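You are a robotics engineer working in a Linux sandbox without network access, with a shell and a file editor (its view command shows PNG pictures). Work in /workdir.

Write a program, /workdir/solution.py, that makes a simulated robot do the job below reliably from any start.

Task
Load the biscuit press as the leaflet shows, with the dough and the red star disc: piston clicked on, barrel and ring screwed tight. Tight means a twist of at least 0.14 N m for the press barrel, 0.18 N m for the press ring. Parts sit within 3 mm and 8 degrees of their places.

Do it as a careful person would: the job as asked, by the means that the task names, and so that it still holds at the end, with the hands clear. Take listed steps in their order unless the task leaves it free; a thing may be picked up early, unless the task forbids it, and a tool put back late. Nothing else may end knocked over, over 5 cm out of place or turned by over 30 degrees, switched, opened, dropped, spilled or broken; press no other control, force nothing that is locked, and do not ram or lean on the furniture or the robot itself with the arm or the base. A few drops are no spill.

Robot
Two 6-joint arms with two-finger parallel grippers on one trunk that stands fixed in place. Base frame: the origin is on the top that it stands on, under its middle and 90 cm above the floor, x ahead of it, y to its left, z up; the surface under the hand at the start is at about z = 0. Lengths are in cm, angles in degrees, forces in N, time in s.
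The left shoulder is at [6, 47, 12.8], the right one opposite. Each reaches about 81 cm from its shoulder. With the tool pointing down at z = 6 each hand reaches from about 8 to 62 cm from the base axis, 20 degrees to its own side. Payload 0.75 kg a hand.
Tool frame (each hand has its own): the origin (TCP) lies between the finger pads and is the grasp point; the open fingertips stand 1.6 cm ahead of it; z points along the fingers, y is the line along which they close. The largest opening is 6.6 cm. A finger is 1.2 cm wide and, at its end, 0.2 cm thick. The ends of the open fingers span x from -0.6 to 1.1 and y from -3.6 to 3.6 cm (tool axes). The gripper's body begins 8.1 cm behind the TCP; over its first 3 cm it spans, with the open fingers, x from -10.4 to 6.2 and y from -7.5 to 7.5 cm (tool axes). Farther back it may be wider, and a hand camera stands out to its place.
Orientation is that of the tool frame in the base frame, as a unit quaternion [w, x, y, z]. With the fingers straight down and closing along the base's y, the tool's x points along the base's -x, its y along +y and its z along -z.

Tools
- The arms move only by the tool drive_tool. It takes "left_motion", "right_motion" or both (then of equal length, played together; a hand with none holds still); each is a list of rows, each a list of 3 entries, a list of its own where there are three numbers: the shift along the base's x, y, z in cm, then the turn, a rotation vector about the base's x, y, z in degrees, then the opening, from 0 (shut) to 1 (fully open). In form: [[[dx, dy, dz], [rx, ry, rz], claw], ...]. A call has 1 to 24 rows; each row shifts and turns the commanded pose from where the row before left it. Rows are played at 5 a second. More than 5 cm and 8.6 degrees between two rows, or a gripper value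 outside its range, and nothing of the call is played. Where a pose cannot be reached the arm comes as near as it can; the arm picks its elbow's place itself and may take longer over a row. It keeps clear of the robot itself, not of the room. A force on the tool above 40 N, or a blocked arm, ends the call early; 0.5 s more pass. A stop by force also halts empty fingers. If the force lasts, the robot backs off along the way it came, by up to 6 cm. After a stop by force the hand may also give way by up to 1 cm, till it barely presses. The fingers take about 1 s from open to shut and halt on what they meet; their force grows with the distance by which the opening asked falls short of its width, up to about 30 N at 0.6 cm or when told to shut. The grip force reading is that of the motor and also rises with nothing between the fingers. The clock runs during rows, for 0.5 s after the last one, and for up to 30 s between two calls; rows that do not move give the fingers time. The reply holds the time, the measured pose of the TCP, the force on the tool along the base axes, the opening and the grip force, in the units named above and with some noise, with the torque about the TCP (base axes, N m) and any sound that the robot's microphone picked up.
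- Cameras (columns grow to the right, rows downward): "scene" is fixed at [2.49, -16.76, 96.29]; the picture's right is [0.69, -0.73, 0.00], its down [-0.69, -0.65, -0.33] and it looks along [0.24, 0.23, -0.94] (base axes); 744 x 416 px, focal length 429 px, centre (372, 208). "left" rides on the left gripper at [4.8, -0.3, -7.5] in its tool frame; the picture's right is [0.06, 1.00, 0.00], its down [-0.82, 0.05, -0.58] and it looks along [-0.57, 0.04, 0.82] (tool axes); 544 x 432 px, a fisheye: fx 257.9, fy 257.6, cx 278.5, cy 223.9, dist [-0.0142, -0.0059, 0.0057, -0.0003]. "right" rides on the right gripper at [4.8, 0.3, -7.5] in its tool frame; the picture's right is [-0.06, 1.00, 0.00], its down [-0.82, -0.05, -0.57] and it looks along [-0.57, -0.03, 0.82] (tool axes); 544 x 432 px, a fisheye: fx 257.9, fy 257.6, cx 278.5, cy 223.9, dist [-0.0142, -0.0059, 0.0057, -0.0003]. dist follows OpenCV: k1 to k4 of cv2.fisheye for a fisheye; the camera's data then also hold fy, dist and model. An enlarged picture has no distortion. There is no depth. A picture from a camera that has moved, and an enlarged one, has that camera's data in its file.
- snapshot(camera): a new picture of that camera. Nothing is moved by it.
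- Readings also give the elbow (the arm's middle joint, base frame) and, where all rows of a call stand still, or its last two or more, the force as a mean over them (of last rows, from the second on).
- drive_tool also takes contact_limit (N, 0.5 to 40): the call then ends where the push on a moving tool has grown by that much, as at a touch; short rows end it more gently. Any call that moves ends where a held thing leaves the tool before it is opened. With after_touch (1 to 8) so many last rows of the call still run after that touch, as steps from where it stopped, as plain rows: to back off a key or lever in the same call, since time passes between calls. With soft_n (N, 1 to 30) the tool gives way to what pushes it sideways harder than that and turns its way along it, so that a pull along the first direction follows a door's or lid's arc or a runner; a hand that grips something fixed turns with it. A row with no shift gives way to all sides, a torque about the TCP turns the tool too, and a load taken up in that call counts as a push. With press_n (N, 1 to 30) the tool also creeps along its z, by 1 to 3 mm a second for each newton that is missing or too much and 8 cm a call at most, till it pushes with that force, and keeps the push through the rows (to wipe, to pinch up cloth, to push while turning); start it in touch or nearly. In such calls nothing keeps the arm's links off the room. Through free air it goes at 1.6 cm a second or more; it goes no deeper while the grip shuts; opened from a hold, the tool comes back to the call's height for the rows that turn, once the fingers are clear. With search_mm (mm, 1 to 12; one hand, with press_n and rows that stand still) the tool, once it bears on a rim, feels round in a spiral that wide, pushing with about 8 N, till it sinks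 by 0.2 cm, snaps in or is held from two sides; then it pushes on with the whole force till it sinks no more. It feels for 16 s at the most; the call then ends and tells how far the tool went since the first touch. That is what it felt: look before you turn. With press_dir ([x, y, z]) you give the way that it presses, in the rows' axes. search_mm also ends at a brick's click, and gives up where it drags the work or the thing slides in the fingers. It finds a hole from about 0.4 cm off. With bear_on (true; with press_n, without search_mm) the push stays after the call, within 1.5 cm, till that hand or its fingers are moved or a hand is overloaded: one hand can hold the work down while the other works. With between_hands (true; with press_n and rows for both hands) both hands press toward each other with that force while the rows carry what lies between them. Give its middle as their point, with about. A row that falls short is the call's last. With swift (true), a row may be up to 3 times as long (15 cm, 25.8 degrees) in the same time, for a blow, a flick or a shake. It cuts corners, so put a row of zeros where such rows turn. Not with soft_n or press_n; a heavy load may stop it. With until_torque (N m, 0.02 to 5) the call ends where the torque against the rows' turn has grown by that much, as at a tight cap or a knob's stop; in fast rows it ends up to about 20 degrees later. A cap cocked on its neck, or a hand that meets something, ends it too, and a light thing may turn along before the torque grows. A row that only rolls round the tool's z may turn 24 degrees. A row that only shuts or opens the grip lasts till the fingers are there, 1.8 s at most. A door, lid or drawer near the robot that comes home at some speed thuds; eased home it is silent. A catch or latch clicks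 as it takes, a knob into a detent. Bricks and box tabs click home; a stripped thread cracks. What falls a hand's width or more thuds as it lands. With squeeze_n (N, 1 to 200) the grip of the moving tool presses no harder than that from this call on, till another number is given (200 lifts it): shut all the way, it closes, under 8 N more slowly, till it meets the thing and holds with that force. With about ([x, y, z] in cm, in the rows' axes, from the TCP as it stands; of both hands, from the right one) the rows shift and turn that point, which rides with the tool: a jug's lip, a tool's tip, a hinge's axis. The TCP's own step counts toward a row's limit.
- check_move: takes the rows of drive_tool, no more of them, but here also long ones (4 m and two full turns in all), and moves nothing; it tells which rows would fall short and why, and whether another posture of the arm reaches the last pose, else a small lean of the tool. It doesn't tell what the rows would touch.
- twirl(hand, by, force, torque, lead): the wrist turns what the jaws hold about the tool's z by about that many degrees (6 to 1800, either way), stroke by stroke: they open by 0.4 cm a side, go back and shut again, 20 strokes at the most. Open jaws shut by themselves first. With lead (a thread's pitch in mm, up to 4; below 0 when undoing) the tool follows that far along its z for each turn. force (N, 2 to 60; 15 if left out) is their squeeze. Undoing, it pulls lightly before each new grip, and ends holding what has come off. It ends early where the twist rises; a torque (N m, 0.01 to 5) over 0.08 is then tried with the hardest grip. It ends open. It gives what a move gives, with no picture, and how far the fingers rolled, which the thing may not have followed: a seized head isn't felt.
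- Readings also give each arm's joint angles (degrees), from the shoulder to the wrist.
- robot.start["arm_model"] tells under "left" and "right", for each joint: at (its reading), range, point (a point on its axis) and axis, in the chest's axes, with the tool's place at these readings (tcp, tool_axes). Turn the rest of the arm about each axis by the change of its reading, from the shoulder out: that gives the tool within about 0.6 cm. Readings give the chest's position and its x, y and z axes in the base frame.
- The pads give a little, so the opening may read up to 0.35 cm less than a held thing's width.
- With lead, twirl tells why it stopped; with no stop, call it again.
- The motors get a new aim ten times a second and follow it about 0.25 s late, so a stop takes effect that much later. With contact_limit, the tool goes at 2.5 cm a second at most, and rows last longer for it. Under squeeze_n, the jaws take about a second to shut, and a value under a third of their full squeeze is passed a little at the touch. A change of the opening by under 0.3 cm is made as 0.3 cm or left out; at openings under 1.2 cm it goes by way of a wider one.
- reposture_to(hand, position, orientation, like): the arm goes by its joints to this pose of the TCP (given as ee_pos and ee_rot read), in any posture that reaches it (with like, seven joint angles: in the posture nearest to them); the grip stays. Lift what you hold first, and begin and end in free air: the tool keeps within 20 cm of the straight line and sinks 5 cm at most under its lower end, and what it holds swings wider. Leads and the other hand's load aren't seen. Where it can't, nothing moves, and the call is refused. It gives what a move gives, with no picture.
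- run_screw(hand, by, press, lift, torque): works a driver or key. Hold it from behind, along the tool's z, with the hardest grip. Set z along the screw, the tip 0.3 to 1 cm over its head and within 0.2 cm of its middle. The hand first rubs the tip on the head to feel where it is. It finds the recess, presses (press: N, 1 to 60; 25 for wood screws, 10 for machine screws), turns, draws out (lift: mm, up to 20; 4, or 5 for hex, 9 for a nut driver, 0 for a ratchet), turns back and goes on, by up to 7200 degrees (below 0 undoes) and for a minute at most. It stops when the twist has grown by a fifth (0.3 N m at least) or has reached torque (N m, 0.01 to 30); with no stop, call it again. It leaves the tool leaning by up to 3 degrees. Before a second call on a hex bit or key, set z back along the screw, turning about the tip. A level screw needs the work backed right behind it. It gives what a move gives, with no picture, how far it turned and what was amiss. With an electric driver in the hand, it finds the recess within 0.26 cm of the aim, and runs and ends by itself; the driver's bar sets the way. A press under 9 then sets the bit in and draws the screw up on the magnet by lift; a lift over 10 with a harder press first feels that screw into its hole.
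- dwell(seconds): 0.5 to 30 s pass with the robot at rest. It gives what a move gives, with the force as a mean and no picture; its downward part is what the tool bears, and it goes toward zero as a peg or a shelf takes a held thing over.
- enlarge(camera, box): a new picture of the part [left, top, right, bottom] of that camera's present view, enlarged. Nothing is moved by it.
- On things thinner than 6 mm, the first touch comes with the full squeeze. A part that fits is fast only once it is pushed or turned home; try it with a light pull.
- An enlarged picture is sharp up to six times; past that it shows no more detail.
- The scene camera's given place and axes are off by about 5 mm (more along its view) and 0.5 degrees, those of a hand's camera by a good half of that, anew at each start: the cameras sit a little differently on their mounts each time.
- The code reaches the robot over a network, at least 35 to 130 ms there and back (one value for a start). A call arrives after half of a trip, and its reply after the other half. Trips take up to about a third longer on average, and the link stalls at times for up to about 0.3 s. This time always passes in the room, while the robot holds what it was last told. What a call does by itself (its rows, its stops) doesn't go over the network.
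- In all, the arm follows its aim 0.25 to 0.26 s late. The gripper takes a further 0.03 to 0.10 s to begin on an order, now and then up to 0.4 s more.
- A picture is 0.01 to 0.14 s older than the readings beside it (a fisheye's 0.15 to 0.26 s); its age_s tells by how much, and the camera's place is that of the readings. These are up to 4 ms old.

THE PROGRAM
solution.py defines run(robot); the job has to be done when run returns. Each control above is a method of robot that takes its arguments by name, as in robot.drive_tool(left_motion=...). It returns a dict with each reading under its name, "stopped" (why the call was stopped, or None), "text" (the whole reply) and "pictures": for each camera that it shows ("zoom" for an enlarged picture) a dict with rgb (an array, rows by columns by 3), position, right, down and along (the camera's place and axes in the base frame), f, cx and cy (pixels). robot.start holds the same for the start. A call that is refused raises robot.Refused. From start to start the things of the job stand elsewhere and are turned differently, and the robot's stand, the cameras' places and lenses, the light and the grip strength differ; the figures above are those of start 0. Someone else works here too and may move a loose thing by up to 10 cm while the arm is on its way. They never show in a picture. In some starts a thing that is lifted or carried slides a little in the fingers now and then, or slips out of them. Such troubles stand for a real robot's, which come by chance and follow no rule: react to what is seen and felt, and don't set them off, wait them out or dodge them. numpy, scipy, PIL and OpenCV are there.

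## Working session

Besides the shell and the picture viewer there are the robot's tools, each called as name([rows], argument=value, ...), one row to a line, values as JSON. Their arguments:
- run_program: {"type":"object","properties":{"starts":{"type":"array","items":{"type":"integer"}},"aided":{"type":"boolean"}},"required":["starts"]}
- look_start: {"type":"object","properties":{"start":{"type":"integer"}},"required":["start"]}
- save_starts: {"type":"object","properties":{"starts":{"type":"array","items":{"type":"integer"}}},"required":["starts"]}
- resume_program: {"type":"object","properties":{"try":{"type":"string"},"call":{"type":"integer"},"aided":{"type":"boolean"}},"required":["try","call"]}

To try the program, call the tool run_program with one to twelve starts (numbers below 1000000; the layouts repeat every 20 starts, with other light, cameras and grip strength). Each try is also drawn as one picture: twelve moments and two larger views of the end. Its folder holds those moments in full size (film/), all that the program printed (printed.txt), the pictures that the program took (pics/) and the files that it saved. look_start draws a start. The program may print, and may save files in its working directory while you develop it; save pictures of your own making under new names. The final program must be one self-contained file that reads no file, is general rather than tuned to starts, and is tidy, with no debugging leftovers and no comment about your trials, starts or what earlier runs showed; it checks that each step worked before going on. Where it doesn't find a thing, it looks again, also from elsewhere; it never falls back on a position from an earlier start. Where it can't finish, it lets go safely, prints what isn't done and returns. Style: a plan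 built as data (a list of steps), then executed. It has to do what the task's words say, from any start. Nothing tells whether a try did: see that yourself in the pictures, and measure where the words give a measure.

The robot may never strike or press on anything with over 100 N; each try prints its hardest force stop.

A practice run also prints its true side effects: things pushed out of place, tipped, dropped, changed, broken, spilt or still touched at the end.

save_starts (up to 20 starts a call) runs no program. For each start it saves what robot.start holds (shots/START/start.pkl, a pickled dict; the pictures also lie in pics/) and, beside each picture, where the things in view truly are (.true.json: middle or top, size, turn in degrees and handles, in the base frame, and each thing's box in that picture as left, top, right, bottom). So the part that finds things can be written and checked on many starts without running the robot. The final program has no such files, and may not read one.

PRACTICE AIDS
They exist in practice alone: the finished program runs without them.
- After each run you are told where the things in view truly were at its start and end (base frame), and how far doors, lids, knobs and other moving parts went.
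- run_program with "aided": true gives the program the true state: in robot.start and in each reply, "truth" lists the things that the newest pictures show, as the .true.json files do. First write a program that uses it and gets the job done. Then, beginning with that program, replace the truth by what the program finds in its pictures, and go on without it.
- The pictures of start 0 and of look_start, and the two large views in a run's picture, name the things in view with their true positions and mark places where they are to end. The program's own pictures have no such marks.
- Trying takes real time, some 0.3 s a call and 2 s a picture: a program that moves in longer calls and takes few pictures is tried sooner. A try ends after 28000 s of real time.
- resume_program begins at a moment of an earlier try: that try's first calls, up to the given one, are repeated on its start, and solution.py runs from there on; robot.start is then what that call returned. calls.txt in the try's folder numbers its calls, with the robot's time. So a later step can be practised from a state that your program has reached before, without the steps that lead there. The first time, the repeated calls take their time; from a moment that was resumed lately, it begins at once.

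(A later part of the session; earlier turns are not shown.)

run_program(starts=[1001,1007,1020,1021,1022,1023,1024,1025,1026,1027,1029,1037], aided=true)

```text
start 1001: the program ran to its end; ended at 954 s after 900 calls; force stops 0; side effects: none; picture: runs/035_start1001/film.png
truly, at the start (base frame, cm): biscuit press head middle [13.9, -2.2, 4.4], turned -75.0 degrees; dough roll middle [22.3, -18.2, 4.3], turned 18.0 degrees; star disc middle [16.0, -18.2, 1.9], turned -90.0 degrees; press piston middle [20.2, 16.2, 1.3], turned 17.0 degrees; press barrel middle [28.1, 21.6, 6.4], turned -102.0 degrees; press ring middle [17.7, 25.0, 1.3], turned -170.0 degrees; biscuit press leaflet middle [50.2, 8.4, 13.3], turned -92.0 degrees; press parts tray middle [23.2, 22.6, 0.6], turned -102.0 degrees; press disc tray middle [21.0, -23.0, 0.7], turned -90.0 degrees; bar disc middle [26.0, -27.8, 1.9], turned -90.0 degrees; flower disc middle [16.0, -27.8, 1.9], turned -90.0 degrees
truly, at the end (base frame, cm): biscuit press head middle [14.4, -1.6, 4.4], turned -109.0 degrees; dough roll middle [14.4, -1.5, 13.2], turned 22.0 degrees; star disc middle [14.4, -1.5, 17.9], turned -97.0 degrees; press piston middle [14.4, -1.5, 8.4], turned 24.0 degrees; press barrel middle [14.4, -1.5, 12.0], turned 16.0 degrees; press ring middle [14.4, -1.5, 17.8], turned -26.0 degrees; bar disc middle [26.0, -27.8, 1.9], turned -90.0 degrees; flower disc middle [16.0, -27.8, 1.9], turned -90.0 degrees; press parts tray middle [23.2, 22.6, 0.6], turned -102.0 degrees; press disc tray middle [21.0, -23.0, 0.7], turned -90.0 degrees; chopping board middle [55.0, -37.0, 0.7], turned 90.0 degrees; biscuit press leaflet middle [50.2, 8.4, 13.3], turned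 -92.0 degrees
   set_down -> ok
   withdraw -> True
   withdraw -> True
   withdraw -> True
   withdraw -> True
   TEXT 300 ['heard: snap']
   tighten barrel free 0.04 n 5 N 18.0 T 0.203 0.280 0.324
   tighten ring free 0.04 n 4 N 6.6 T 0.279 0.417
DONE 953.5 900

start 1007: the program ran to its end; ended at 771 s after 689 calls; force stops 0; side effects: none; picture: runs/035_start1007/film.png
truly, at the start (base frame, cm): biscuit press head middle [23.2, 2.7, 4.4], turned 46.0 degrees; dough roll middle [27.9, -13.0, 4.3], turned 121.0 degrees; star disc middle [21.1, -12.9, 1.9], turned -97.0 degrees; press piston middle [25.9, 19.5, 1.3], turned -10.0 degrees; press barrel middle [32.5, 25.7, 6.4], turned -87.0 degrees; press ring middle [22.3, 29.7, 1.3], turned -87.0 degrees; press disc tray middle [25.5, -18.2, 0.7], turned -97.0 degrees; bar disc middle [29.9, -23.6, 1.9], turned -97.0 degrees; biscuit press leaflet middle [51.9, 14.6, 13.3], turned -85.0 degrees; press parts tray middle [27.5, 25.5, 0.6], turned -87.0 degrees; flower disc middle [20.0, -22.4, 1.9], turned -97.0 degrees; chopping board middle [60.0, -32.0, 0.7], turned 90.0 degrees
truly, at the end (base frame, cm): biscuit press head middle [24.0, 1.9, 4.4], turned -6.0 degrees; dough roll middle [23.8, 2.0, 13.2], turned 110.0 degrees; star disc middle [23.9, 1.9, 17.9], turned -121.0 degrees; press piston middle [24.0, 1.9, 8.4], turned -130.0 degrees; press barrel middle [24.0, 1.9, 12.0], turned 10.0 degrees; press ring middle [24.0, 1.9, 17.8], turned 38.0 degrees; bar disc middle [29.9, -23.6, 1.9], turned -97.0 degrees; flower disc middle [20.0, -22.4, 1.9], turned -97.0 degrees; press parts tray middle [27.5, 25.5, 0.6], turned -87.0 degrees; press disc tray middle [25.5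, -18.2, 0.7], turned -97.0 degrees; biscuit press leaflet middle [51.9, 14.6, 13.3], turned -85.0 degrees; chopping board middle [60.0, -32.0, 0.7], turned 90.0 degrees
   TEXT 104 ['heard: snap']
   tighten barrel free 0.05 n 14 N 21.8 T 0.213 0.262 0.268 0.311
   tighten ring free 0.06 n 5 N 8.9 T 0.248 0.305 0.428
DONE 771.2 689

start 1020: the program ran to its end; ended at 815 s after 727 calls; force stops 0; side effects: none; picture: runs/035_start1020/film.png
truly, at the start (base frame, cm): biscuit press head middle [22.4, -5.9, 4.4], turned -99.0 degrees; dough roll middle [32.5, -17.3, 4.3], turned -34.0 degrees; star disc middle [26.0, -18.2, 1.9], turned -90.0 degrees; press piston middle [24.5, 14.5, 1.3], turned 100.0 degrees; press barrel middle [36.1, 19.9, 6.4], turned -89.0 degrees; press ring middle [27.5, 23.1, 1.3], turned -107.0 degrees; press disc tray middle [31.0, -23.0, 0.7], turned -90.0 degrees; press parts tray middle [31.1, 19.8, 0.6], turned -89.0 degrees; bar disc middle [36.0, -27.8, 1.9], turned -90.0 degrees; flower disc middle [26.0, -27.8, 1.9], turned -90.0 degrees; biscuit press leaflet middle [59.2, 11.5, 13.3], turned -88.0 degrees
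truly, at the end (base frame, cm): biscuit press head middle [21.4, -5.3, 4.4], turned -158.0 degrees; dough roll middle [21.5, -5.3, 13.2], turned -43.0 degrees; star disc middle [21.5, -5.2, 17.9], turned -111.0 degrees; press piston middle [21.5, -5.2, 8.4], turned 44.0 degrees; press barrel middle [21.5, -5.2, 12.0], turned 1.0 degrees; press ring middle [21.5, -5.2, 17.8], turned -18.0 degrees; flower disc middle [26.0, -27.8, 1.9], turned -90.0 degrees; bar disc middle [36.0, -27.8, 1.9], turned -90.0 degrees; press disc tray middle [31.0, -23.0, 0.7], turned -90.0 degrees; press parts tray middle [31.1, 19.8, 0.6], turned -89.0 degrees
truly, parts that move: label drawer slides from 0 (shut) to 240 (open) mm: 0 at the start, 0 to 0 on the way, 0 at the end; scoop drawer slides from 0 (shut) to 240 (open) mm: 0 at the start, 0 to 0 on the way, 0 at the end
   TEXT 111 ['heard: snap']
   tighten barrel free 0.04 n 9 N 15.7 T 0.230 0.283 0.257 0.292
   tighten ring free 0.05 n 4 N 7.7 T 0.264 0.376 0.457
DONE 814.9 727

start 1021: the program ran to its end; ended at 1023 s after 898 calls; force stops 0; side effects: none; picture: runs/035_start1021/film.png
truly, at the start (base frame, cm): biscuit press head middle [13.9, -2.2, 4.4], turned -75.0 degrees; dough roll middle [22.3, -18.2, 4.3], turned 18.0 degrees; star disc middle [16.0, -18.2, 1.9], turned -90.0 degrees; press piston middle [20.2, 16.2, 1.3], turned 17.0 degrees; press barrel middle [28.1, 21.6, 6.4], turned -102.0 degrees; press ring middle [17.7, 25.0, 1.3], turned -170.0 degrees; biscuit press leaflet middle [50.2, 8.4, 13.3], turned -92.0 degrees; bar disc middle [26.0, -27.8, 1.9], turned -90.0 degrees; press disc tray middle [21.0, -23.0, 0.7], turned -90.0 degrees; press parts tray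 middle [23.2, 22.6, 0.6], turned -102.0 degrees; flower disc middle [16.0, -27.8, 1.9], turned -90.0 degrees; chopping board middle [55.0, -37.0, 0.7], turned 90.0 degrees
truly, at the end (base frame, cm): biscuit press head middle [15.4, -1.5, 4.4], turned -125.0 degrees; dough roll middle [15.6, -1.4, 13.2], turned 14.0 degrees; star disc middle [15.4, -1.5, 17.9], turned -104.0 degrees; press piston middle [15.5, -1.5, 8.4], turned -93.0 degrees; press barrel middle [15.5, -1.5, 12.0], turned -1.0 degrees; press ring middle [15.5, -1.5, 17.8], turned -32.0 degrees; bar disc middle [26.0, -27.8, 1.9], turned -90.0 degrees; flower disc middle [16.0, -27.8, 1.9], turned -90.0 degrees; press parts tray middle [23.3, 22.4, 0.6], turned -102.0 degrees; press disc tray middle [21.0, -23.0, 0.7], turned -90.0 degrees; chopping board middle [55.0, -37.0, 0.7], turned 90.0 degrees; biscuit press leaflet middle [50.2, 8.4, 13.3], turned -92.0 degrees
   set_down -> ok
   TEXT 171 ['heard: snap']
   tighten barrel free 0.04 n 12 N 17.3 T 0.271 0.296 0.266 0.305
   tighten ring free 0.04 n 50 N 8.2 T 0.279
TROUBLE hold_and_tighten ring the ring is not tight call 824
   tighten ring free 0.04 n 6 N 8.1 T 0.238 0.275 0.370
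DONE 1023.0 898

start 1022: the program ran to its end; ended at 809 s after 719 calls; force stops 0; side effects: none; picture: runs/035_start1022/film.png
truly, at the start (base frame, cm): biscuit press head middle [18.0, -4.9, 4.4], turned 51.0 degrees; dough roll middle [24.3, -25.7, 4.3], turned -4.0 degrees; star disc middle [16.0, -23.2, 1.9], turned -90.0 degrees; press piston middle [20.2, 11.9, 1.3], turned 11.0 degrees; press barrel middle [27.3, 17.2, 6.4], turned -70.0 degrees; press ring middle [16.4, 18.1, 1.3], turned -70.0 degrees; biscuit press leaflet middle [50.3, 5.9, 13.3], turned -80.0 degrees; press parts tray middle [22.6, 15.5, 0.6], turned -70.0 degrees; bar disc middle [26.0, -32.8, 1.9], turned -90.0 degrees; press disc tray middle [21.0, -28.0, 0.7], turned -90.0 degrees; flower disc middle [16.0, -32.8, 1.9], turned -90.0 degrees; chopping board middle [55.0, -42.0, 0.7], turned 90.0 degrees
truly, at the end (base frame, cm): biscuit press head middle [17.9, -4.6, 4.4], turned -3.0 degrees; dough roll middle [17.7, -4.7, 13.2], turned -15.0 degrees; star disc middle [17.9, -4.7, 17.9], turned -118.0 degrees; press piston middle [17.9, -4.6, 8.4], turned -87.0 degrees; press barrel middle [17.9, -4.6, 12.0], turned 34.0 degrees; press ring middle [17.9, -4.6, 17.8], turned 52.0 degrees; bar disc middle [26.0, -32.8, 1.9], turned -90.0 degrees; flower disc middle [16.0, -32.8, 1.9], turned -90.0 degrees; press disc tray middle [21.0, -28.0, 0.7], turned -90.0 degrees; press parts tray middle [22.6, 15.5, 0.6], turned -70.0 degrees; chopping board middle [55.0, -42.0, 0.7], turned 90.0 degrees; biscuit press leaflet middle [50.3, 5.9, 13.3], turned -80.0 degrees
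   TEXT 118 ['heard: snap']
   tighten barrel free 0.05 n 7 N 20.0 T 0.274 0.261 0.298 0.381
   tighten ring free 0.04 n 3 N 5.4 T 0.278 0.364
DONE 809.4 719

start 1023: the program ran to its end; ended at 882 s after 808 calls; force stops 0; side effects: none; picture: runs/035_start1023/film.png
truly, at the start (base frame, cm): biscuit press head middle [18.4, 0.6, 4.4], turned 19.0 degrees; dough roll middle [29.5, -13.9, 4.3], turned -43.0 degrees; star disc middle [21.0, -13.2, 1.9], turned -90.0 degrees; press piston middle [25.0, 18.0, 1.3], turned 3.0 degrees; press barrel middle [30.8, 24.8, 6.4], turned -82.0 degrees; press ring middle [18.6, 29.4, 1.3], turned -65.0 degrees; bar disc middle [31.0, -22.8, 1.9], turned -90.0 degrees; press parts tray middle [25.9, 24.1, 0.6], turned -82.0 degrees; press disc tray middle [26.0, -18.0, 0.7], turned -90.0 degrees; flower disc middle [21.0, -22.8, 1.9], turned -90.0 degrees; biscuit press leaflet middle [60.3, 11.2, 13.3], turned -89.0 degrees; chopping board middle [60.0, -32.0, 0.7], turned 90.0 degrees
truly, at the end (base frame, cm): biscuit press head middle [18.5, 1.0, 4.4], turned -165.0 degrees; dough roll middle [18.7, 1.1, 13.2], turned -142.0 degrees; star disc middle [18.5, 1.0, 17.9], turned 165.0 degrees; press piston middle [18.5, 1.0, 8.4], turned 117.0 degrees; press barrel middle [18.5, 1.0, 12.0], turned -134.0 degrees; press ring middle [18.5, 1.0, 17.8], turned -40.0 degrees; flower disc middle [21.0, -22.8, 1.9], turned -90.0 degrees; bar disc middle [31.0, -22.8, 1.9], turned -90.0 degrees; press parts tray middle [25.8, 24.2, 0.6], turned -82.0 degrees; press disc tray middle [26.0, -18.0, 0.7], turned -90.0 degrees; chopping board middle [60.0, -32.0, 0.7], turned 90.0 degrees
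   withdraw -> True
   withdraw -> True
   TEXT 161 ['heard: snap']
   tighten barrel free 0.05 n 8 N 14.6 T 0.213 0.283 0.287 0.319
   tighten ring free 0.05 n 4 N 6.4 T 0.285 0.388
DONE 881.5 808

start 1024: the program ran to its end; ended at 812 s after 720 calls; force stops 0; side effects: none; picture: runs/035_start1024/film.png
truly, at the start (base frame, cm): biscuit press head middle [22.7, -3.4, 4.4], turned -21.0 degrees; dough roll middle [23.9, -17.6, 4.3], turned 177.0 degrees; star disc middle [16.0, -18.2, 1.9], turned -90.0 degrees; press piston middle [12.6, 16.3, 1.3], turned -125.0 degrees; press barrel middle [25.6, 19.2, 6.4], turned -99.0 degrees; press ring middle [18.8, 26.4, 1.3], turned 0.0 degrees; biscuit press leaflet middle [45.1, 11.0, 13.3], turned -93.0 degrees; bar disc middle [26.0, -27.8, 1.9], turned -90.0 degrees; press disc tray middle [21.0, -23.0, 0.7], turned -90.0 degrees; flower disc middle [16.0, -27.8, 1.9], turned -90.0 degrees; press parts tray middle [20.7, 20.0, 0.6], turned -99.0 degrees; chopping board middle [55.0, -37.0, 0.7], turned 90.0 degrees
truly, at the end (base frame, cm): biscuit press head middle [23.6, -3.8, 4.4], turned -94.0 degrees; dough roll middle [23.6, -3.9, 13.2], turned 157.0 degrees; star disc middle [23.6, -3.8, 17.9], turned -128.0 degrees; press piston middle [23.6, -3.7, 8.4], turned 171.0 degrees; press barrel middle [23.6, -3.7, 12.0], turned -4.0 degrees; press ring middle [23.6, -3.7, 17.8], turned 145.0 degrees; bar disc middle [26.0, -27.8, 1.9], turned -90.0 degrees; flower disc middle [16.0, -27.8, 1.9], turned -90.0 degrees; press disc tray middle [21.0, -23.0, 0.7], turned -90.0 degrees; press parts tray middle [20.9, 20.2, 0.6], turned -99.0 degrees; biscuit press leaflet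 middle [45.1, 11.0, 13.3], turned -93.0 degrees; chopping board middle [55.0, -37.0, 0.7], turned 90.0 degrees
   TEXT 109 ['heard: snap']
   tighten barrel free 0.05 n 8 N 15.5 T 0.207 0.193 0.252 0.301
   tighten ring free 0.05 n 27 N 7.7 T 0.267 0.329 0.367 0.400
DONE 811.6 720

start 1025: the program ran to its end; ended at 880 s after 773 calls; force stops 0; side effects: none; picture: runs/035_start1025/film.png
truly, at the start (base frame, cm): biscuit press head middle [18.0, 0.9, 4.4], turned 111.0 degrees; dough roll middle [27.9, -14.6, 4.3], turned -112.0 degrees; star disc middle [21.0, -13.2, 1.9], turned -90.0 degrees; press piston middle [20.4, 18.4, 1.3], turned -34.0 degrees; press barrel middle [31.8, 26.2, 6.4], turned -86.0 degrees; press ring middle [21.5, 30.0, 1.3], turned -86.0 degrees; press parts tray middle [26.8, 25.9, 0.6], turned -86.0 degrees; bar disc middle [31.0, -22.8, 1.9], turned -90.0 degrees; press disc tray middle [26.0, -18.0, 0.7], turned -90.0 degrees; flower disc middle [21.0, -22.8, 1.9], turned -90.0 degrees; biscuit press leaflet middle [57.3, 11.7, 13.3], turned -91.0 degrees; chopping board middle [60.0, -32.0, 0.7], turned 90.0 degrees
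truly, at the end (base frame, cm): biscuit press head middle [18.6, 1.0, 4.4], turned -2.0 degrees; dough roll middle [18.6, 1.1, 13.2], turned -162.0 degrees; star disc middle [18.5, 1.0, 17.9], turned -151.0 degrees; press piston middle [18.6, 1.0, 8.4], turned -162.0 degrees; press barrel middle [18.6, 1.0, 12.0], turned -56.0 degrees; press ring middle [18.6, 1.0, 17.8], turned -4.0 degrees; flower disc middle [21.0, -22.8, 1.9], turned -90.0 degrees; press parts tray middle [26.8, 25.9, 0.6], turned -86.0 degrees; bar disc middle [31.0, -22.8, 1.9], turned -90.0 degrees; press disc tray middle [26.0, -18.0, 0.7], turned -90.0 degrees; chopping board middle [60.0, -32.0, 0.7], turned 90.0 degrees; biscuit press leaflet middle [57.3, 11.7, 13.3], turned -91.0 degrees
   TEXT 113 ['heard: snap']
   tighten barrel free 0.03 n 15 N 17.1 T 0.256 0.268 0.266 0.297
   tighten ring free 0.05 n 9 N 7.9 T 0.306 0.314 0.287 0.373
DONE 880.0 773

start 1026: the program ran to its end; ended at 832 s after 693 calls; force stops 0; side effects: none; picture: runs/035_start1026/film.png
truly, at the start (base frame, cm): biscuit press head middle [19.7, -4.3, 4.4], turned 17.0 degrees; dough roll middle [31.4, -27.6, 4.3], turned -89.0 degrees; star disc middle [21.1, -22.1, 1.9], turned -103.0 degrees; press piston middle [20.6, 12.3, 1.3], turned -17.0 degrees; press barrel middle [31.0, 14.0, 6.4], turned -90.0 degrees; press ring middle [22.0, 20.3, 1.3], turned 143.0 degrees; biscuit press leaflet middle [53.7, 8.6, 13.3], turned -91.0 degrees; press parts tray middle [26.0, 14.0, 0.6], turned -90.0 degrees; press disc tray middle [24.9, -27.9, 0.7], turned -103.0 degrees; bar disc middle [28.7, -33.6, 1.9], turned -103.0 degrees; flower disc middle [19.0, -31.4, 1.9],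 turned -103.0 degrees; chopping board middle [60.0, -42.0, 0.7], turned 90.0 degrees
truly, at the end (base frame, cm): biscuit press head middle [18.5, -4.2, 4.4], turned -50.0 degrees; dough roll middle [18.3, -4.0, 13.2], turned -94.0 degrees; star disc middle [18.5, -4.1, 17.9], turned -135.0 degrees; press piston middle [18.5, -4.1, 8.4], turned -92.0 degrees; press barrel middle [18.5, -4.1, 12.0], turned 2.0 degrees; press ring middle [18.5, -4.1, 17.8], turned -116.0 degrees; bar disc middle [28.7, -33.6, 1.9], turned -103.0 degrees; flower disc middle [19.0, -31.4, 1.9], turned -103.0 degrees; press disc tray middle [24.9, -27.9, 0.7], turned -103.0 degrees; press parts tray middle [26.0, 14.2, 0.6], turned -90.0 degrees; biscuit press leaflet middle [53.7, 8.6, 13.3], turned -91.0 degrees; chopping board middle [60.0, -42.0, 0.7], turned 90.0 degrees
   TEXT 107 ['heard: snap']
   tighten barrel free 0.04 n 7 N 14.0 T 0.236 0.122 0.292
   tighten ring free 0.04 n 5 N 5.6 T 0.282 0.421
DONE 831.7 693

start 1027: the program ran to its end; ended at 848 s after 764 calls; force stops 0; side effects: none; picture: runs/035_start1027/film.png
truly, at the start (base frame, cm): biscuit press head middle [23.2, 2.7, 4.4], turned 46.0 degrees; dough roll middle [27.9, -13.0, 4.3], turned 121.0 degrees; star disc middle [21.1, -12.9, 1.9], turned -97.0 degrees; press piston middle [25.9, 19.5, 1.3], turned -10.0 degrees; press barrel middle [32.5, 25.7, 6.4], turned -87.0 degrees; press ring middle [22.3, 29.7, 1.3], turned -87.0 degrees; bar disc middle [29.9, -23.6, 1.9], turned -97.0 degrees; press disc tray middle [25.5, -18.2, 0.7], turned -97.0 degrees; press parts tray middle [27.5, 25.4, 0.6], turned -87.0 degrees; biscuit press leaflet middle [51.9, 14.5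, 13.3], turned -85.0 degrees; flower disc middle [20.0, -22.4, 1.9], turned -97.0 degrees; chopping board middle [60.0, -32.0, 0.7], turned 90.0 degrees
truly, at the end (base frame, cm): biscuit press head middle [23.7, 1.5, 4.4], turned 119.0 degrees; dough roll middle [23.8, 1.5, 13.2], turned -73.0 degrees; star disc middle [23.6, 1.5, 17.9], turned 56.0 degrees; press piston middle [23.7, 1.5, 8.4], turned 4.0 degrees; press barrel middle [23.7, 1.5, 12.0], turned 135.0 degrees; press ring middle [23.7, 1.5, 17.8], turned -140.0 degrees; bar disc middle [29.9, -23.6, 1.9], turned -97.0 degrees; flower disc middle [20.0, -22.4, 1.9], turned -97.0 degrees; press parts tray middle [27.5, 25.4, 0.6], turned -87.0 degrees; press disc tray middle [25.5, -18.3, 0.7], turned -97.0 degrees; biscuit press leaflet middle [51.9, 14.5, 13.3], turned -85.0 degrees; chopping board middle [60.0, -32.0, 0.7], turned 90.0 degrees
   TEXT 109 ['heard: snap']
   tighten barrel free 0.05 n 8 N 22.1 T 0.257 0.275 0.297 0.338
   tighten ring free 0.04 n 6 N 5.1 T 0.275 0.346 0.404
DONE 847.8 764

start 1029: the program ran to its end; ended at 907 s after 827 calls; force stops 0; side effects: none; picture: runs/035_start1029/film.png
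truly, at the start (base frame, cm): biscuit press head middle [27.3, 1.3, 4.4], turned 129.0 degrees; dough roll middle [29.7, -15.2, 4.3], turned -167.0 degrees; star disc middle [20.8, -14.2, 1.9], turned -81.0 degrees; press piston middle [21.0, 19.5, 1.3], turned -90.0 degrees; press barrel middle [31.0, 24.0, 6.4], turned -90.0 degrees; press ring middle [21.0, 28.5, 1.3], turned -90.0 degrees; press parts tray middle [26.0, 24.0, 0.6], turned -90.0 degrees; biscuit press leaflet middle [51.3, 16.3, 13.3], turned -95.0 degrees; bar disc middle [32.3, -22.1, 1.9], turned -81.0 degrees; press disc tray middle [26.5, -18.2, 0.7], turned -81.0 degrees; flower disc middle [22.4, -23.7, 1.9], turned -81.0 degrees; chopping board middle [60.0, -32.0, 0.7], turned 90.0 degrees
truly, at the end (base frame, cm): biscuit press head middle [30.0, 3.8, 4.4], turned -131.0 degrees; dough roll middle [30.2, 3.9, 13.2], turned 160.0 degrees; star disc middle [30.1, 3.8, 17.9], turned -153.0 degrees; press piston middle [30.1, 3.8, 8.4], turned 50.0 degrees; press barrel middle [30.1, 3.8, 12.0], turned 168.0 degrees; press ring middle [30.1, 3.8, 17.8], turned 35.0 degrees; flower disc middle [22.4, -23.7, 1.9], turned -81.0 degrees; bar disc middle [32.3, -22.1, 1.9], turned -81.0 degrees; press parts tray middle [26.0, 24.0, 0.6], turned -90.0 degrees; press disc tray middle [26.5, -18.2, 0.7], turned -81.0 degrees; biscuit press leaflet middle [51.3, 16.3, 13.3], turned -95.0 degrees; chopping board middle [60.0, -32.0, 0.7], turned 90.0 degrees
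   set_down -> ok
   TEXT 170 ['heard: snap']
   tighten barrel free 0.04 n 5 N 15.8 T 0.291 0.303
   tighten ring free 0.05 n 39 N 7.4 T 0.291 0.342 0.351 0.444
DONE 906.9 827

start 1037: the program ran to its end; ended at 1062 s after 970 calls; force stops 0; side effects: none; picture: runs/035_start1037/film.png
truly, at the start (base frame, cm): biscuit press head middle [22.7, 0.1, 4.4], turned -128.0 degrees; dough roll middle [35.5, -20.1, 4.3], turned 7.0 degrees; star disc middle [25.8, -18.2, 1.9], turned -90.0 degrees; press piston middle [28.6, 13.7, 1.3], turned 62.0 degrees; press barrel middle [36.0, 19.3, 6.4], turned -87.0 degrees; press ring middle [24.0, 24.4, 1.3], turned 108.0 degrees; press parts tray middle [31.0, 19.1, 0.6], turned -87.0 degrees; press disc tray middle [30.8, -23.0, 0.7], turned -90.0 degrees; bar disc middle [35.7, -27.9, 1.9], turned -90.0 degrees; flower disc middle [25.7, -27.8, 1.9], turned -90.0 degrees; biscuit press leaflet middle [63.5, 7.7, 13.3], turned -94.0 degrees
truly, at the end (base frame, cm): biscuit press head middle [18.7, -0.5, 4.4], turned 96.0 degrees; dough roll middle [18.9, -0.4, 13.2], turned -29.0 degrees; star disc middle [18.8, -0.5, 17.9], turned -144.0 degrees; press piston middle [18.7, -0.5, 8.4], turned -132.0 degrees; press barrel middle [18.7, -0.5, 12.0], turned -70.0 degrees; press ring middle [18.7, -0.5, 17.8], turned 58.0 degrees; flower disc middle [25.7, -27.8, 1.9], turned -90.0 degrees; bar disc middle [35.7, -27.9, 1.9], turned -90.0 degrees; press disc tray middle [30.8, -23.0, 0.7], turned -90.0 degrees; press parts tray middle [30.9, 19.1, 0.6], turned -87.0 degrees
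   set_down -> ok
   withdraw -> True
   withdraw -> True
   withdraw -> True
   TEXT 282 ['heard: snap']
   tighten barrel free 0.06 n 33 N 13.6 T 0.224
TROUBLE tighten barrel the barrel is not tight call 547
   tighten barrel free 0.06 n 8 N 19.6 T 0.269 0.304 0.282 0.373
   tighten ring free 0.05 n 7 N 7.8 T 0.323 0.337 0.437
DONE 1061.9 970
```

```bash
cd /workdir && mkdir -p old/c7a && cp src/*.py old/c7a/
for s in 1001 1037; do grep "best_grip piston" runs/035_start$s/detail.txt; awk '/^STEP/{s=$2} s=="2_0"' runs/035_start$s/detail.txt | sed 's/  */ /g; s/\[ /[/g; s/ \]/]/g' | awk '/\] (check_grip|sight)/||/TRUTH (head|piston)/{print} /descend ->/&&p~/lower/{print p, $0} {p=$0}' | cut -c1-175; done
```

```text
   best_grip piston -> left yaw -110 lean 0 cost 11.3
 [16] sight mid [20.36 16.24 1.31] moved [-0.13 -0.08 -0.] tilt [-0.08 0.26] match 0.96 seen 1.00
 [17] sight mid [20.26 16.19 1.18] moved [-0.11 -0.13 -0.14] tilt [-0.11 0.14] match 0.95 seen 1.00
 [18] check_grip mid [20.1 16.29 2.98] moved [0.04 0.16 -0.03] tilt [0. 1.5] match 0.92 seen 0.90
 [19] sight mid [15.14 -0.99 6.97] moved [-0.5 -0.06 0.13] tilt [0.25 0.04] match 0.81 seen 0.96
 [20] check_grip mid [16.05 -3.58 12.07] moved [0. 0. -0.] tilt [-0.12 0.02] match 0.76 seen 0.90
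 [21] sight_top mid [15.51 -0.89 6.85] moved [-0. 0.06 0.02] tilt [0.18 -0.04] match 0.81 seen 0.86
 127 lower.descend l n1 t127 [15.58 -1.15 11.74] lean [-0.13 -0.88] roll 4 N -6.7 T -0.05 w 4.06 g 33 foot [15.53 -0.9 9.18]  descend -> 0.09
 133 lower.descend l n2 t131 [15.77 -1.27 11.14] lean [0.02 -0.54] roll 4 N 8.8 T 0.02 w 4.06 g 32 foot [15.72 -1.03 8.57]  descend -> 0.84
 [22] check_grip mid [15.57 -0.94 10.4] moved [-0.03 0.07 0.02] tilt [3.44 -8.66] match 0.73 seen 0.88
 [25] sight mid [15.42 -0.96 6.84] moved [-0.09 -0.01 -0.] tilt [0.87 0.28] match 0.81 seen 1.00
 [26] check_grip mid [15.74 -2.99 12.43] moved [-0.01 0.01 0.] tilt [-0.1 0.35] match 0.69 seen 0.88
 [27] sight_top mid [15.43 -0.93 6.83] moved [0. 0. -0.01] tilt [0.55 0.07] match 0.80 seen 0.91
 166 lower.descend l n1 t156 [15.42 -0.98 11.34] lean [-3.33 7.8] roll -1 N -3.5 T -0.03 w 4.03 g 32 foot [15.43 -0.92 8.76]  descend -> -0.30
 170 lower.descend l n1 t159 [15.53 -1.09 11.17] lean [-3.43 8.03] roll -1 N 10.4 T 0.03 w 4.03 g 32 foot [15.55 -1.04 8.59]  descend -> 0.88
 [28] check_grip mid [15.39 -1.22 10.47] moved [-0.01 0.04 0.03] tilt [1.06 -2.8] match 0.73 seen 0.87
 [31] sight mid [15.38 -1. 6.82] moved [-0.04 -0.07 -0.02] tilt [0.72 0.11] match 0.77 seen 1.00
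 [32] check_grip mid [15.72 -2.64 12.38] moved [-0.01 0. -0.] tilt [-0.19 0.06] match 0.65 seen 0.87
 [33] sight_top mid [15.4 -0.99 6.87] moved [-0.02 0. 0.03] tilt [0.31 -0.02] match 0.76 seen 0.94
 201 lower.descend l n1 t182 [15.39 -0.96 11.69] lean [-4.33 11.31] roll -4 N 4.3 T 0.00 w 4.03 g 32 foot [15.41 -0.96 9.15]  descend -> 0.05
 203 lower.descend l n1 t184 [15.44 -0.98 11.27] lean [-4.28 11.22] roll -4 N 9.0 T 0.01 w 4.03 g 32 foot [15.46 -0.97 8.72]  descend -> 0.97
 [34] check_grip mid [15.43 -1.1 10.65] moved [-0. 0.01 0.01] tilt [0.5 -1.28] match 0.70 seen 0.86
 [37] sight mid [15.41 -0.95 6.8] moved [-0.01 0.05 -0.04] tilt [0.32 0.] match 0.81 seen 1.00
 [38] check_grip mid [15.59 -2.73 12.5] moved [-0. -0. -0.] tilt [0.04 0.22] match 0.61 seen 0.86
 [39] sight_top mid [15.42 -0.94 6.85] moved [-0.01 0.03 0.01] tilt [0.21 -0.04] match 0.79 seen 0.98
 224 lower.descend l n1 t201 [15.5 -0.9 11.61] lean [-4.64 12.69] roll -4 N -7.2 T 0.06 w 4.03 g 31 foot [15.53 -0.93 9.07]  descend -> -0.02
 230 lower.descend l n1 t206 [15.42 -0.99 11.2] lean [-4.67 12.62] roll -4 N 9.6 T 0.04 w 4.03 g 32 foot [15.46 -1.01 8.66]  descend -> 0.93
 [40] check_grip mid [15.66 -1.23 10.69] moved [-0. 0.01 0.01] tilt [-0.11 -0.87] match 0.69 seen 0.86
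 [43] sight mid [15.49 -1.11 6.86] moved [0.06 -0.14 0.02] tilt [0.21 0.] match 0.82 seen 1.00
 [44] check_grip mid [15.66 -2.71 12.62] moved [0. -0. -0.] tilt [0.12 0.17] match 0.59 seen 0.87
 [45] sight_top mid [15.46 -1.06 6.86] moved [-0.03 0.04 0.02] tilt [0.13 -0.07] match 0.77 seen 0.98
 257 lower.descend l n1 t227 [15.41 -0.93 11.61] lean [-4.99 13.92] roll -5 N -7.0 T 0.00 w 4.03 g 31 foot [15.44 -0.99 9.08]  descend -> -0.02
 265 lower.descend l n1 t233 [15.46 -0.93 10.22] lean [-5.12 13.59] roll -5 N 4.1 T 0.05 w 4.03 g 32 foot [15.5 -0.98 7.69]  descend -> -0.05
 [46] sight_on_press mid [15.48 -1.08 8.6] moved [-0.02 0.02 0.04] tilt [0.12 0.14] match 0.73 seen 1.00
 TRUTH piston [15.5, -1.4, 8.5] yaw 57.0 tilt 0 [7.6, 9.4]
 TRUTH head [15.5, -1.5, 4.4] yaw -77.0 tilt 0 [0.0, 8.7]
   best_grip piston -> left yaw -12 lean 25 cost 11.9
 [18] sight mid [27.87 13.44 1.34] moved [-0.1 0.03 -0.13] tilt [0.09 0.01] match 0.96 seen 1.00
 [19] sight mid [28.1 13.43 1.33] moved [0.16 0.03 -0.09] tilt [-0.33 -0.02] match 0.93 seen 1.00
 [20] check_grip mid [27.9 13.34 2.8] moved [0.05 -0.09 0.04] tilt [-0.53 0.49] match 0.85 seen 0.87
 [21] sight mid [21.66 -1.21 6.9] moved [0.03 0.09 0.07] tilt [-0.33 -0.06] match 0.85 seen 1.00
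 [22] check_grip mid [21.92 -2.01 12.38] moved [-0.01 0.02 -0.16] tilt [0.97 -2.27] match 0.60 seen 0.87
 [23] sight_top mid [21.62 -1.22 6.85] moved [-0.01 0.02 0.01] tilt [-0.02 -0.07] match 0.81 seen 0.93
 135 lower.descend l n1 t146 [21.53 -0.81 11.78] lean [-8.14 24.8] roll 2 N -6.2 T -0.11 w 4.03 g 23 foot [21.67 -1.21 8.97]  descend -> -0.11
 141 lower.descend l n1 t151 [21.52 -0.9 11.48] lean [-8.18 24.84] roll 2 N 9.3 T 0.07 w 4.03 g 23 foot [21.65 -1.31 8.66]  descend -> 0.93
 [24] check_grip mid [21.64 -1.2 10.52] moved [-0.01 0.03 0.01] tilt [0.5 -2.15] match 0.66 seen 0.87
 [27] sight mid [21.69 -1.32 6.86] moved [0.06 -0.08 0.03] tilt [-0.07 -0.07] match 0.84 seen 1.00
 [28] check_grip mid [21.84 -1.79 12.58] moved [-0. -0. 0.] tilt [0.13 -0.31] match 0.71 seen 0.87
 [29] sight_top mid [21.69 -1.3 6.83] moved [-0. 0.01 -0.] tilt [0.02 -0.09] match 0.84 seen 0.97
 173 lower.descend l n1 t176 [21.68 -0.98 11.6] lean [-8.73 26.73] roll 2 N -0.6 T 0.08 w 4.03 g 24 foot [21.82 -1.45 8.81]  descend -> -0.25
 179 lower.descend l n1 t181 [21.64 -0.94 11.6] lean [-8.65 26.77] roll 2 N 10.2 T -0.06 w 4.03 g 23 foot [21.78 -1.41 8.81]  descend -> 1.10
 [30] check_grip mid [21.78 -1.39 10.61] moved [0.02 -0.06 0.03] tilt [-1.57 3.79] match 0.75 seen 0.87
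 [33] sight mid [21.73 -1.47 6.82] moved [0.04 -0.17 -0.01] tilt [0.08 -0.25] match 0.85 seen 1.00
 [34] check_grip mid [21.97 -2.24 12.8] moved [-0. -0. -0.] tilt [0.15 -0.09] match 0.64 seen 0.87
 [35] sight_top mid [21.72 -1.49 6.84] moved [-0.01 -0. 0.01] tilt [-0. 0.01] match 0.82 seen 0.97
 210 lower.descend l n1 t208 [21.6 -1.13 11.72] lean [-7.35 22.89] roll 2 N 2.1 T -0.07 w 4.03 g 23 foot [21.7 -1.49 8.93]  descend -> -0.14
 215 lower.descend l n1 t212 [21.64 -1.22 11.59] lean [-7.63 23.55] roll 2 N 8.2 T 0.07 w 4.03 g 23 foot [21.76 -1.62 8.81]  descend -> 1.09
 [36] check_grip mid [21.74 -1.65 10.5] moved [0.01 -0.02 0.01] tilt [-0.38 2.13] match 0.70 seen 0.87
 [39] sight mid [21.77 -1.77 6.84] moved [0.04 -0.28 0.01] tilt [-0.03 0.01] match 0.84 seen 1.00
 [40] check_grip mid [22.04 -2.69 12.75] moved [-0. -0. -0.01] tilt [0.22 0.16] match 0.60 seen 0.87
 [41] sight_top mid [21.77 -1.73 6.82] moved [0. 0.03 -0.01] tilt [0.02 0.01] match 0.83 seen 0.96
 241 lower.descend l n1 t234 [21.84 -1.38 11.7] lean [-7.23 21.75] roll 2 N -5.8 T 0.01 w 4.03 g 23 foot [21.95 -1.73 8.9]  descend -> -0.15
 248 lower.descend l n1 t240 [21.73 -1.35 10.58] lean [-7.14 21.31] roll 2 N 3.3 T -0.07 w 4.03 g 23 foot [21.84 -1.67 7.78]  descend -> 0.07
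 [42] sight_on_press mid [21.87 -1.75 8.61] moved [0.1 0.02 0.06] tilt [-0.07 0.33] match 0.73 seen 1.00
 TRUTH piston [22.4, -1.6, 8.5] yaw 2.0 tilt 0 [7.6, 9.4]
 TRUTH head [22.4, -1.6, 4.4] yaw -128.0 tilt 0 [0.0, 8.7]
```

```bash
cd /workdir && cat build.sh && wc -l src/*.py
```

```text
#!/bin/bash
cd /workdir; cat src/[a-e]_*.py "$@" > solution.py; python3 -m py_compile solution.py
  266 src/a_geometry.py
  143 src/b_vision.py
   74 src/b_zdetect.py
  313 src/c_arm.py
  707 src/e_job.py
 1503 total
```

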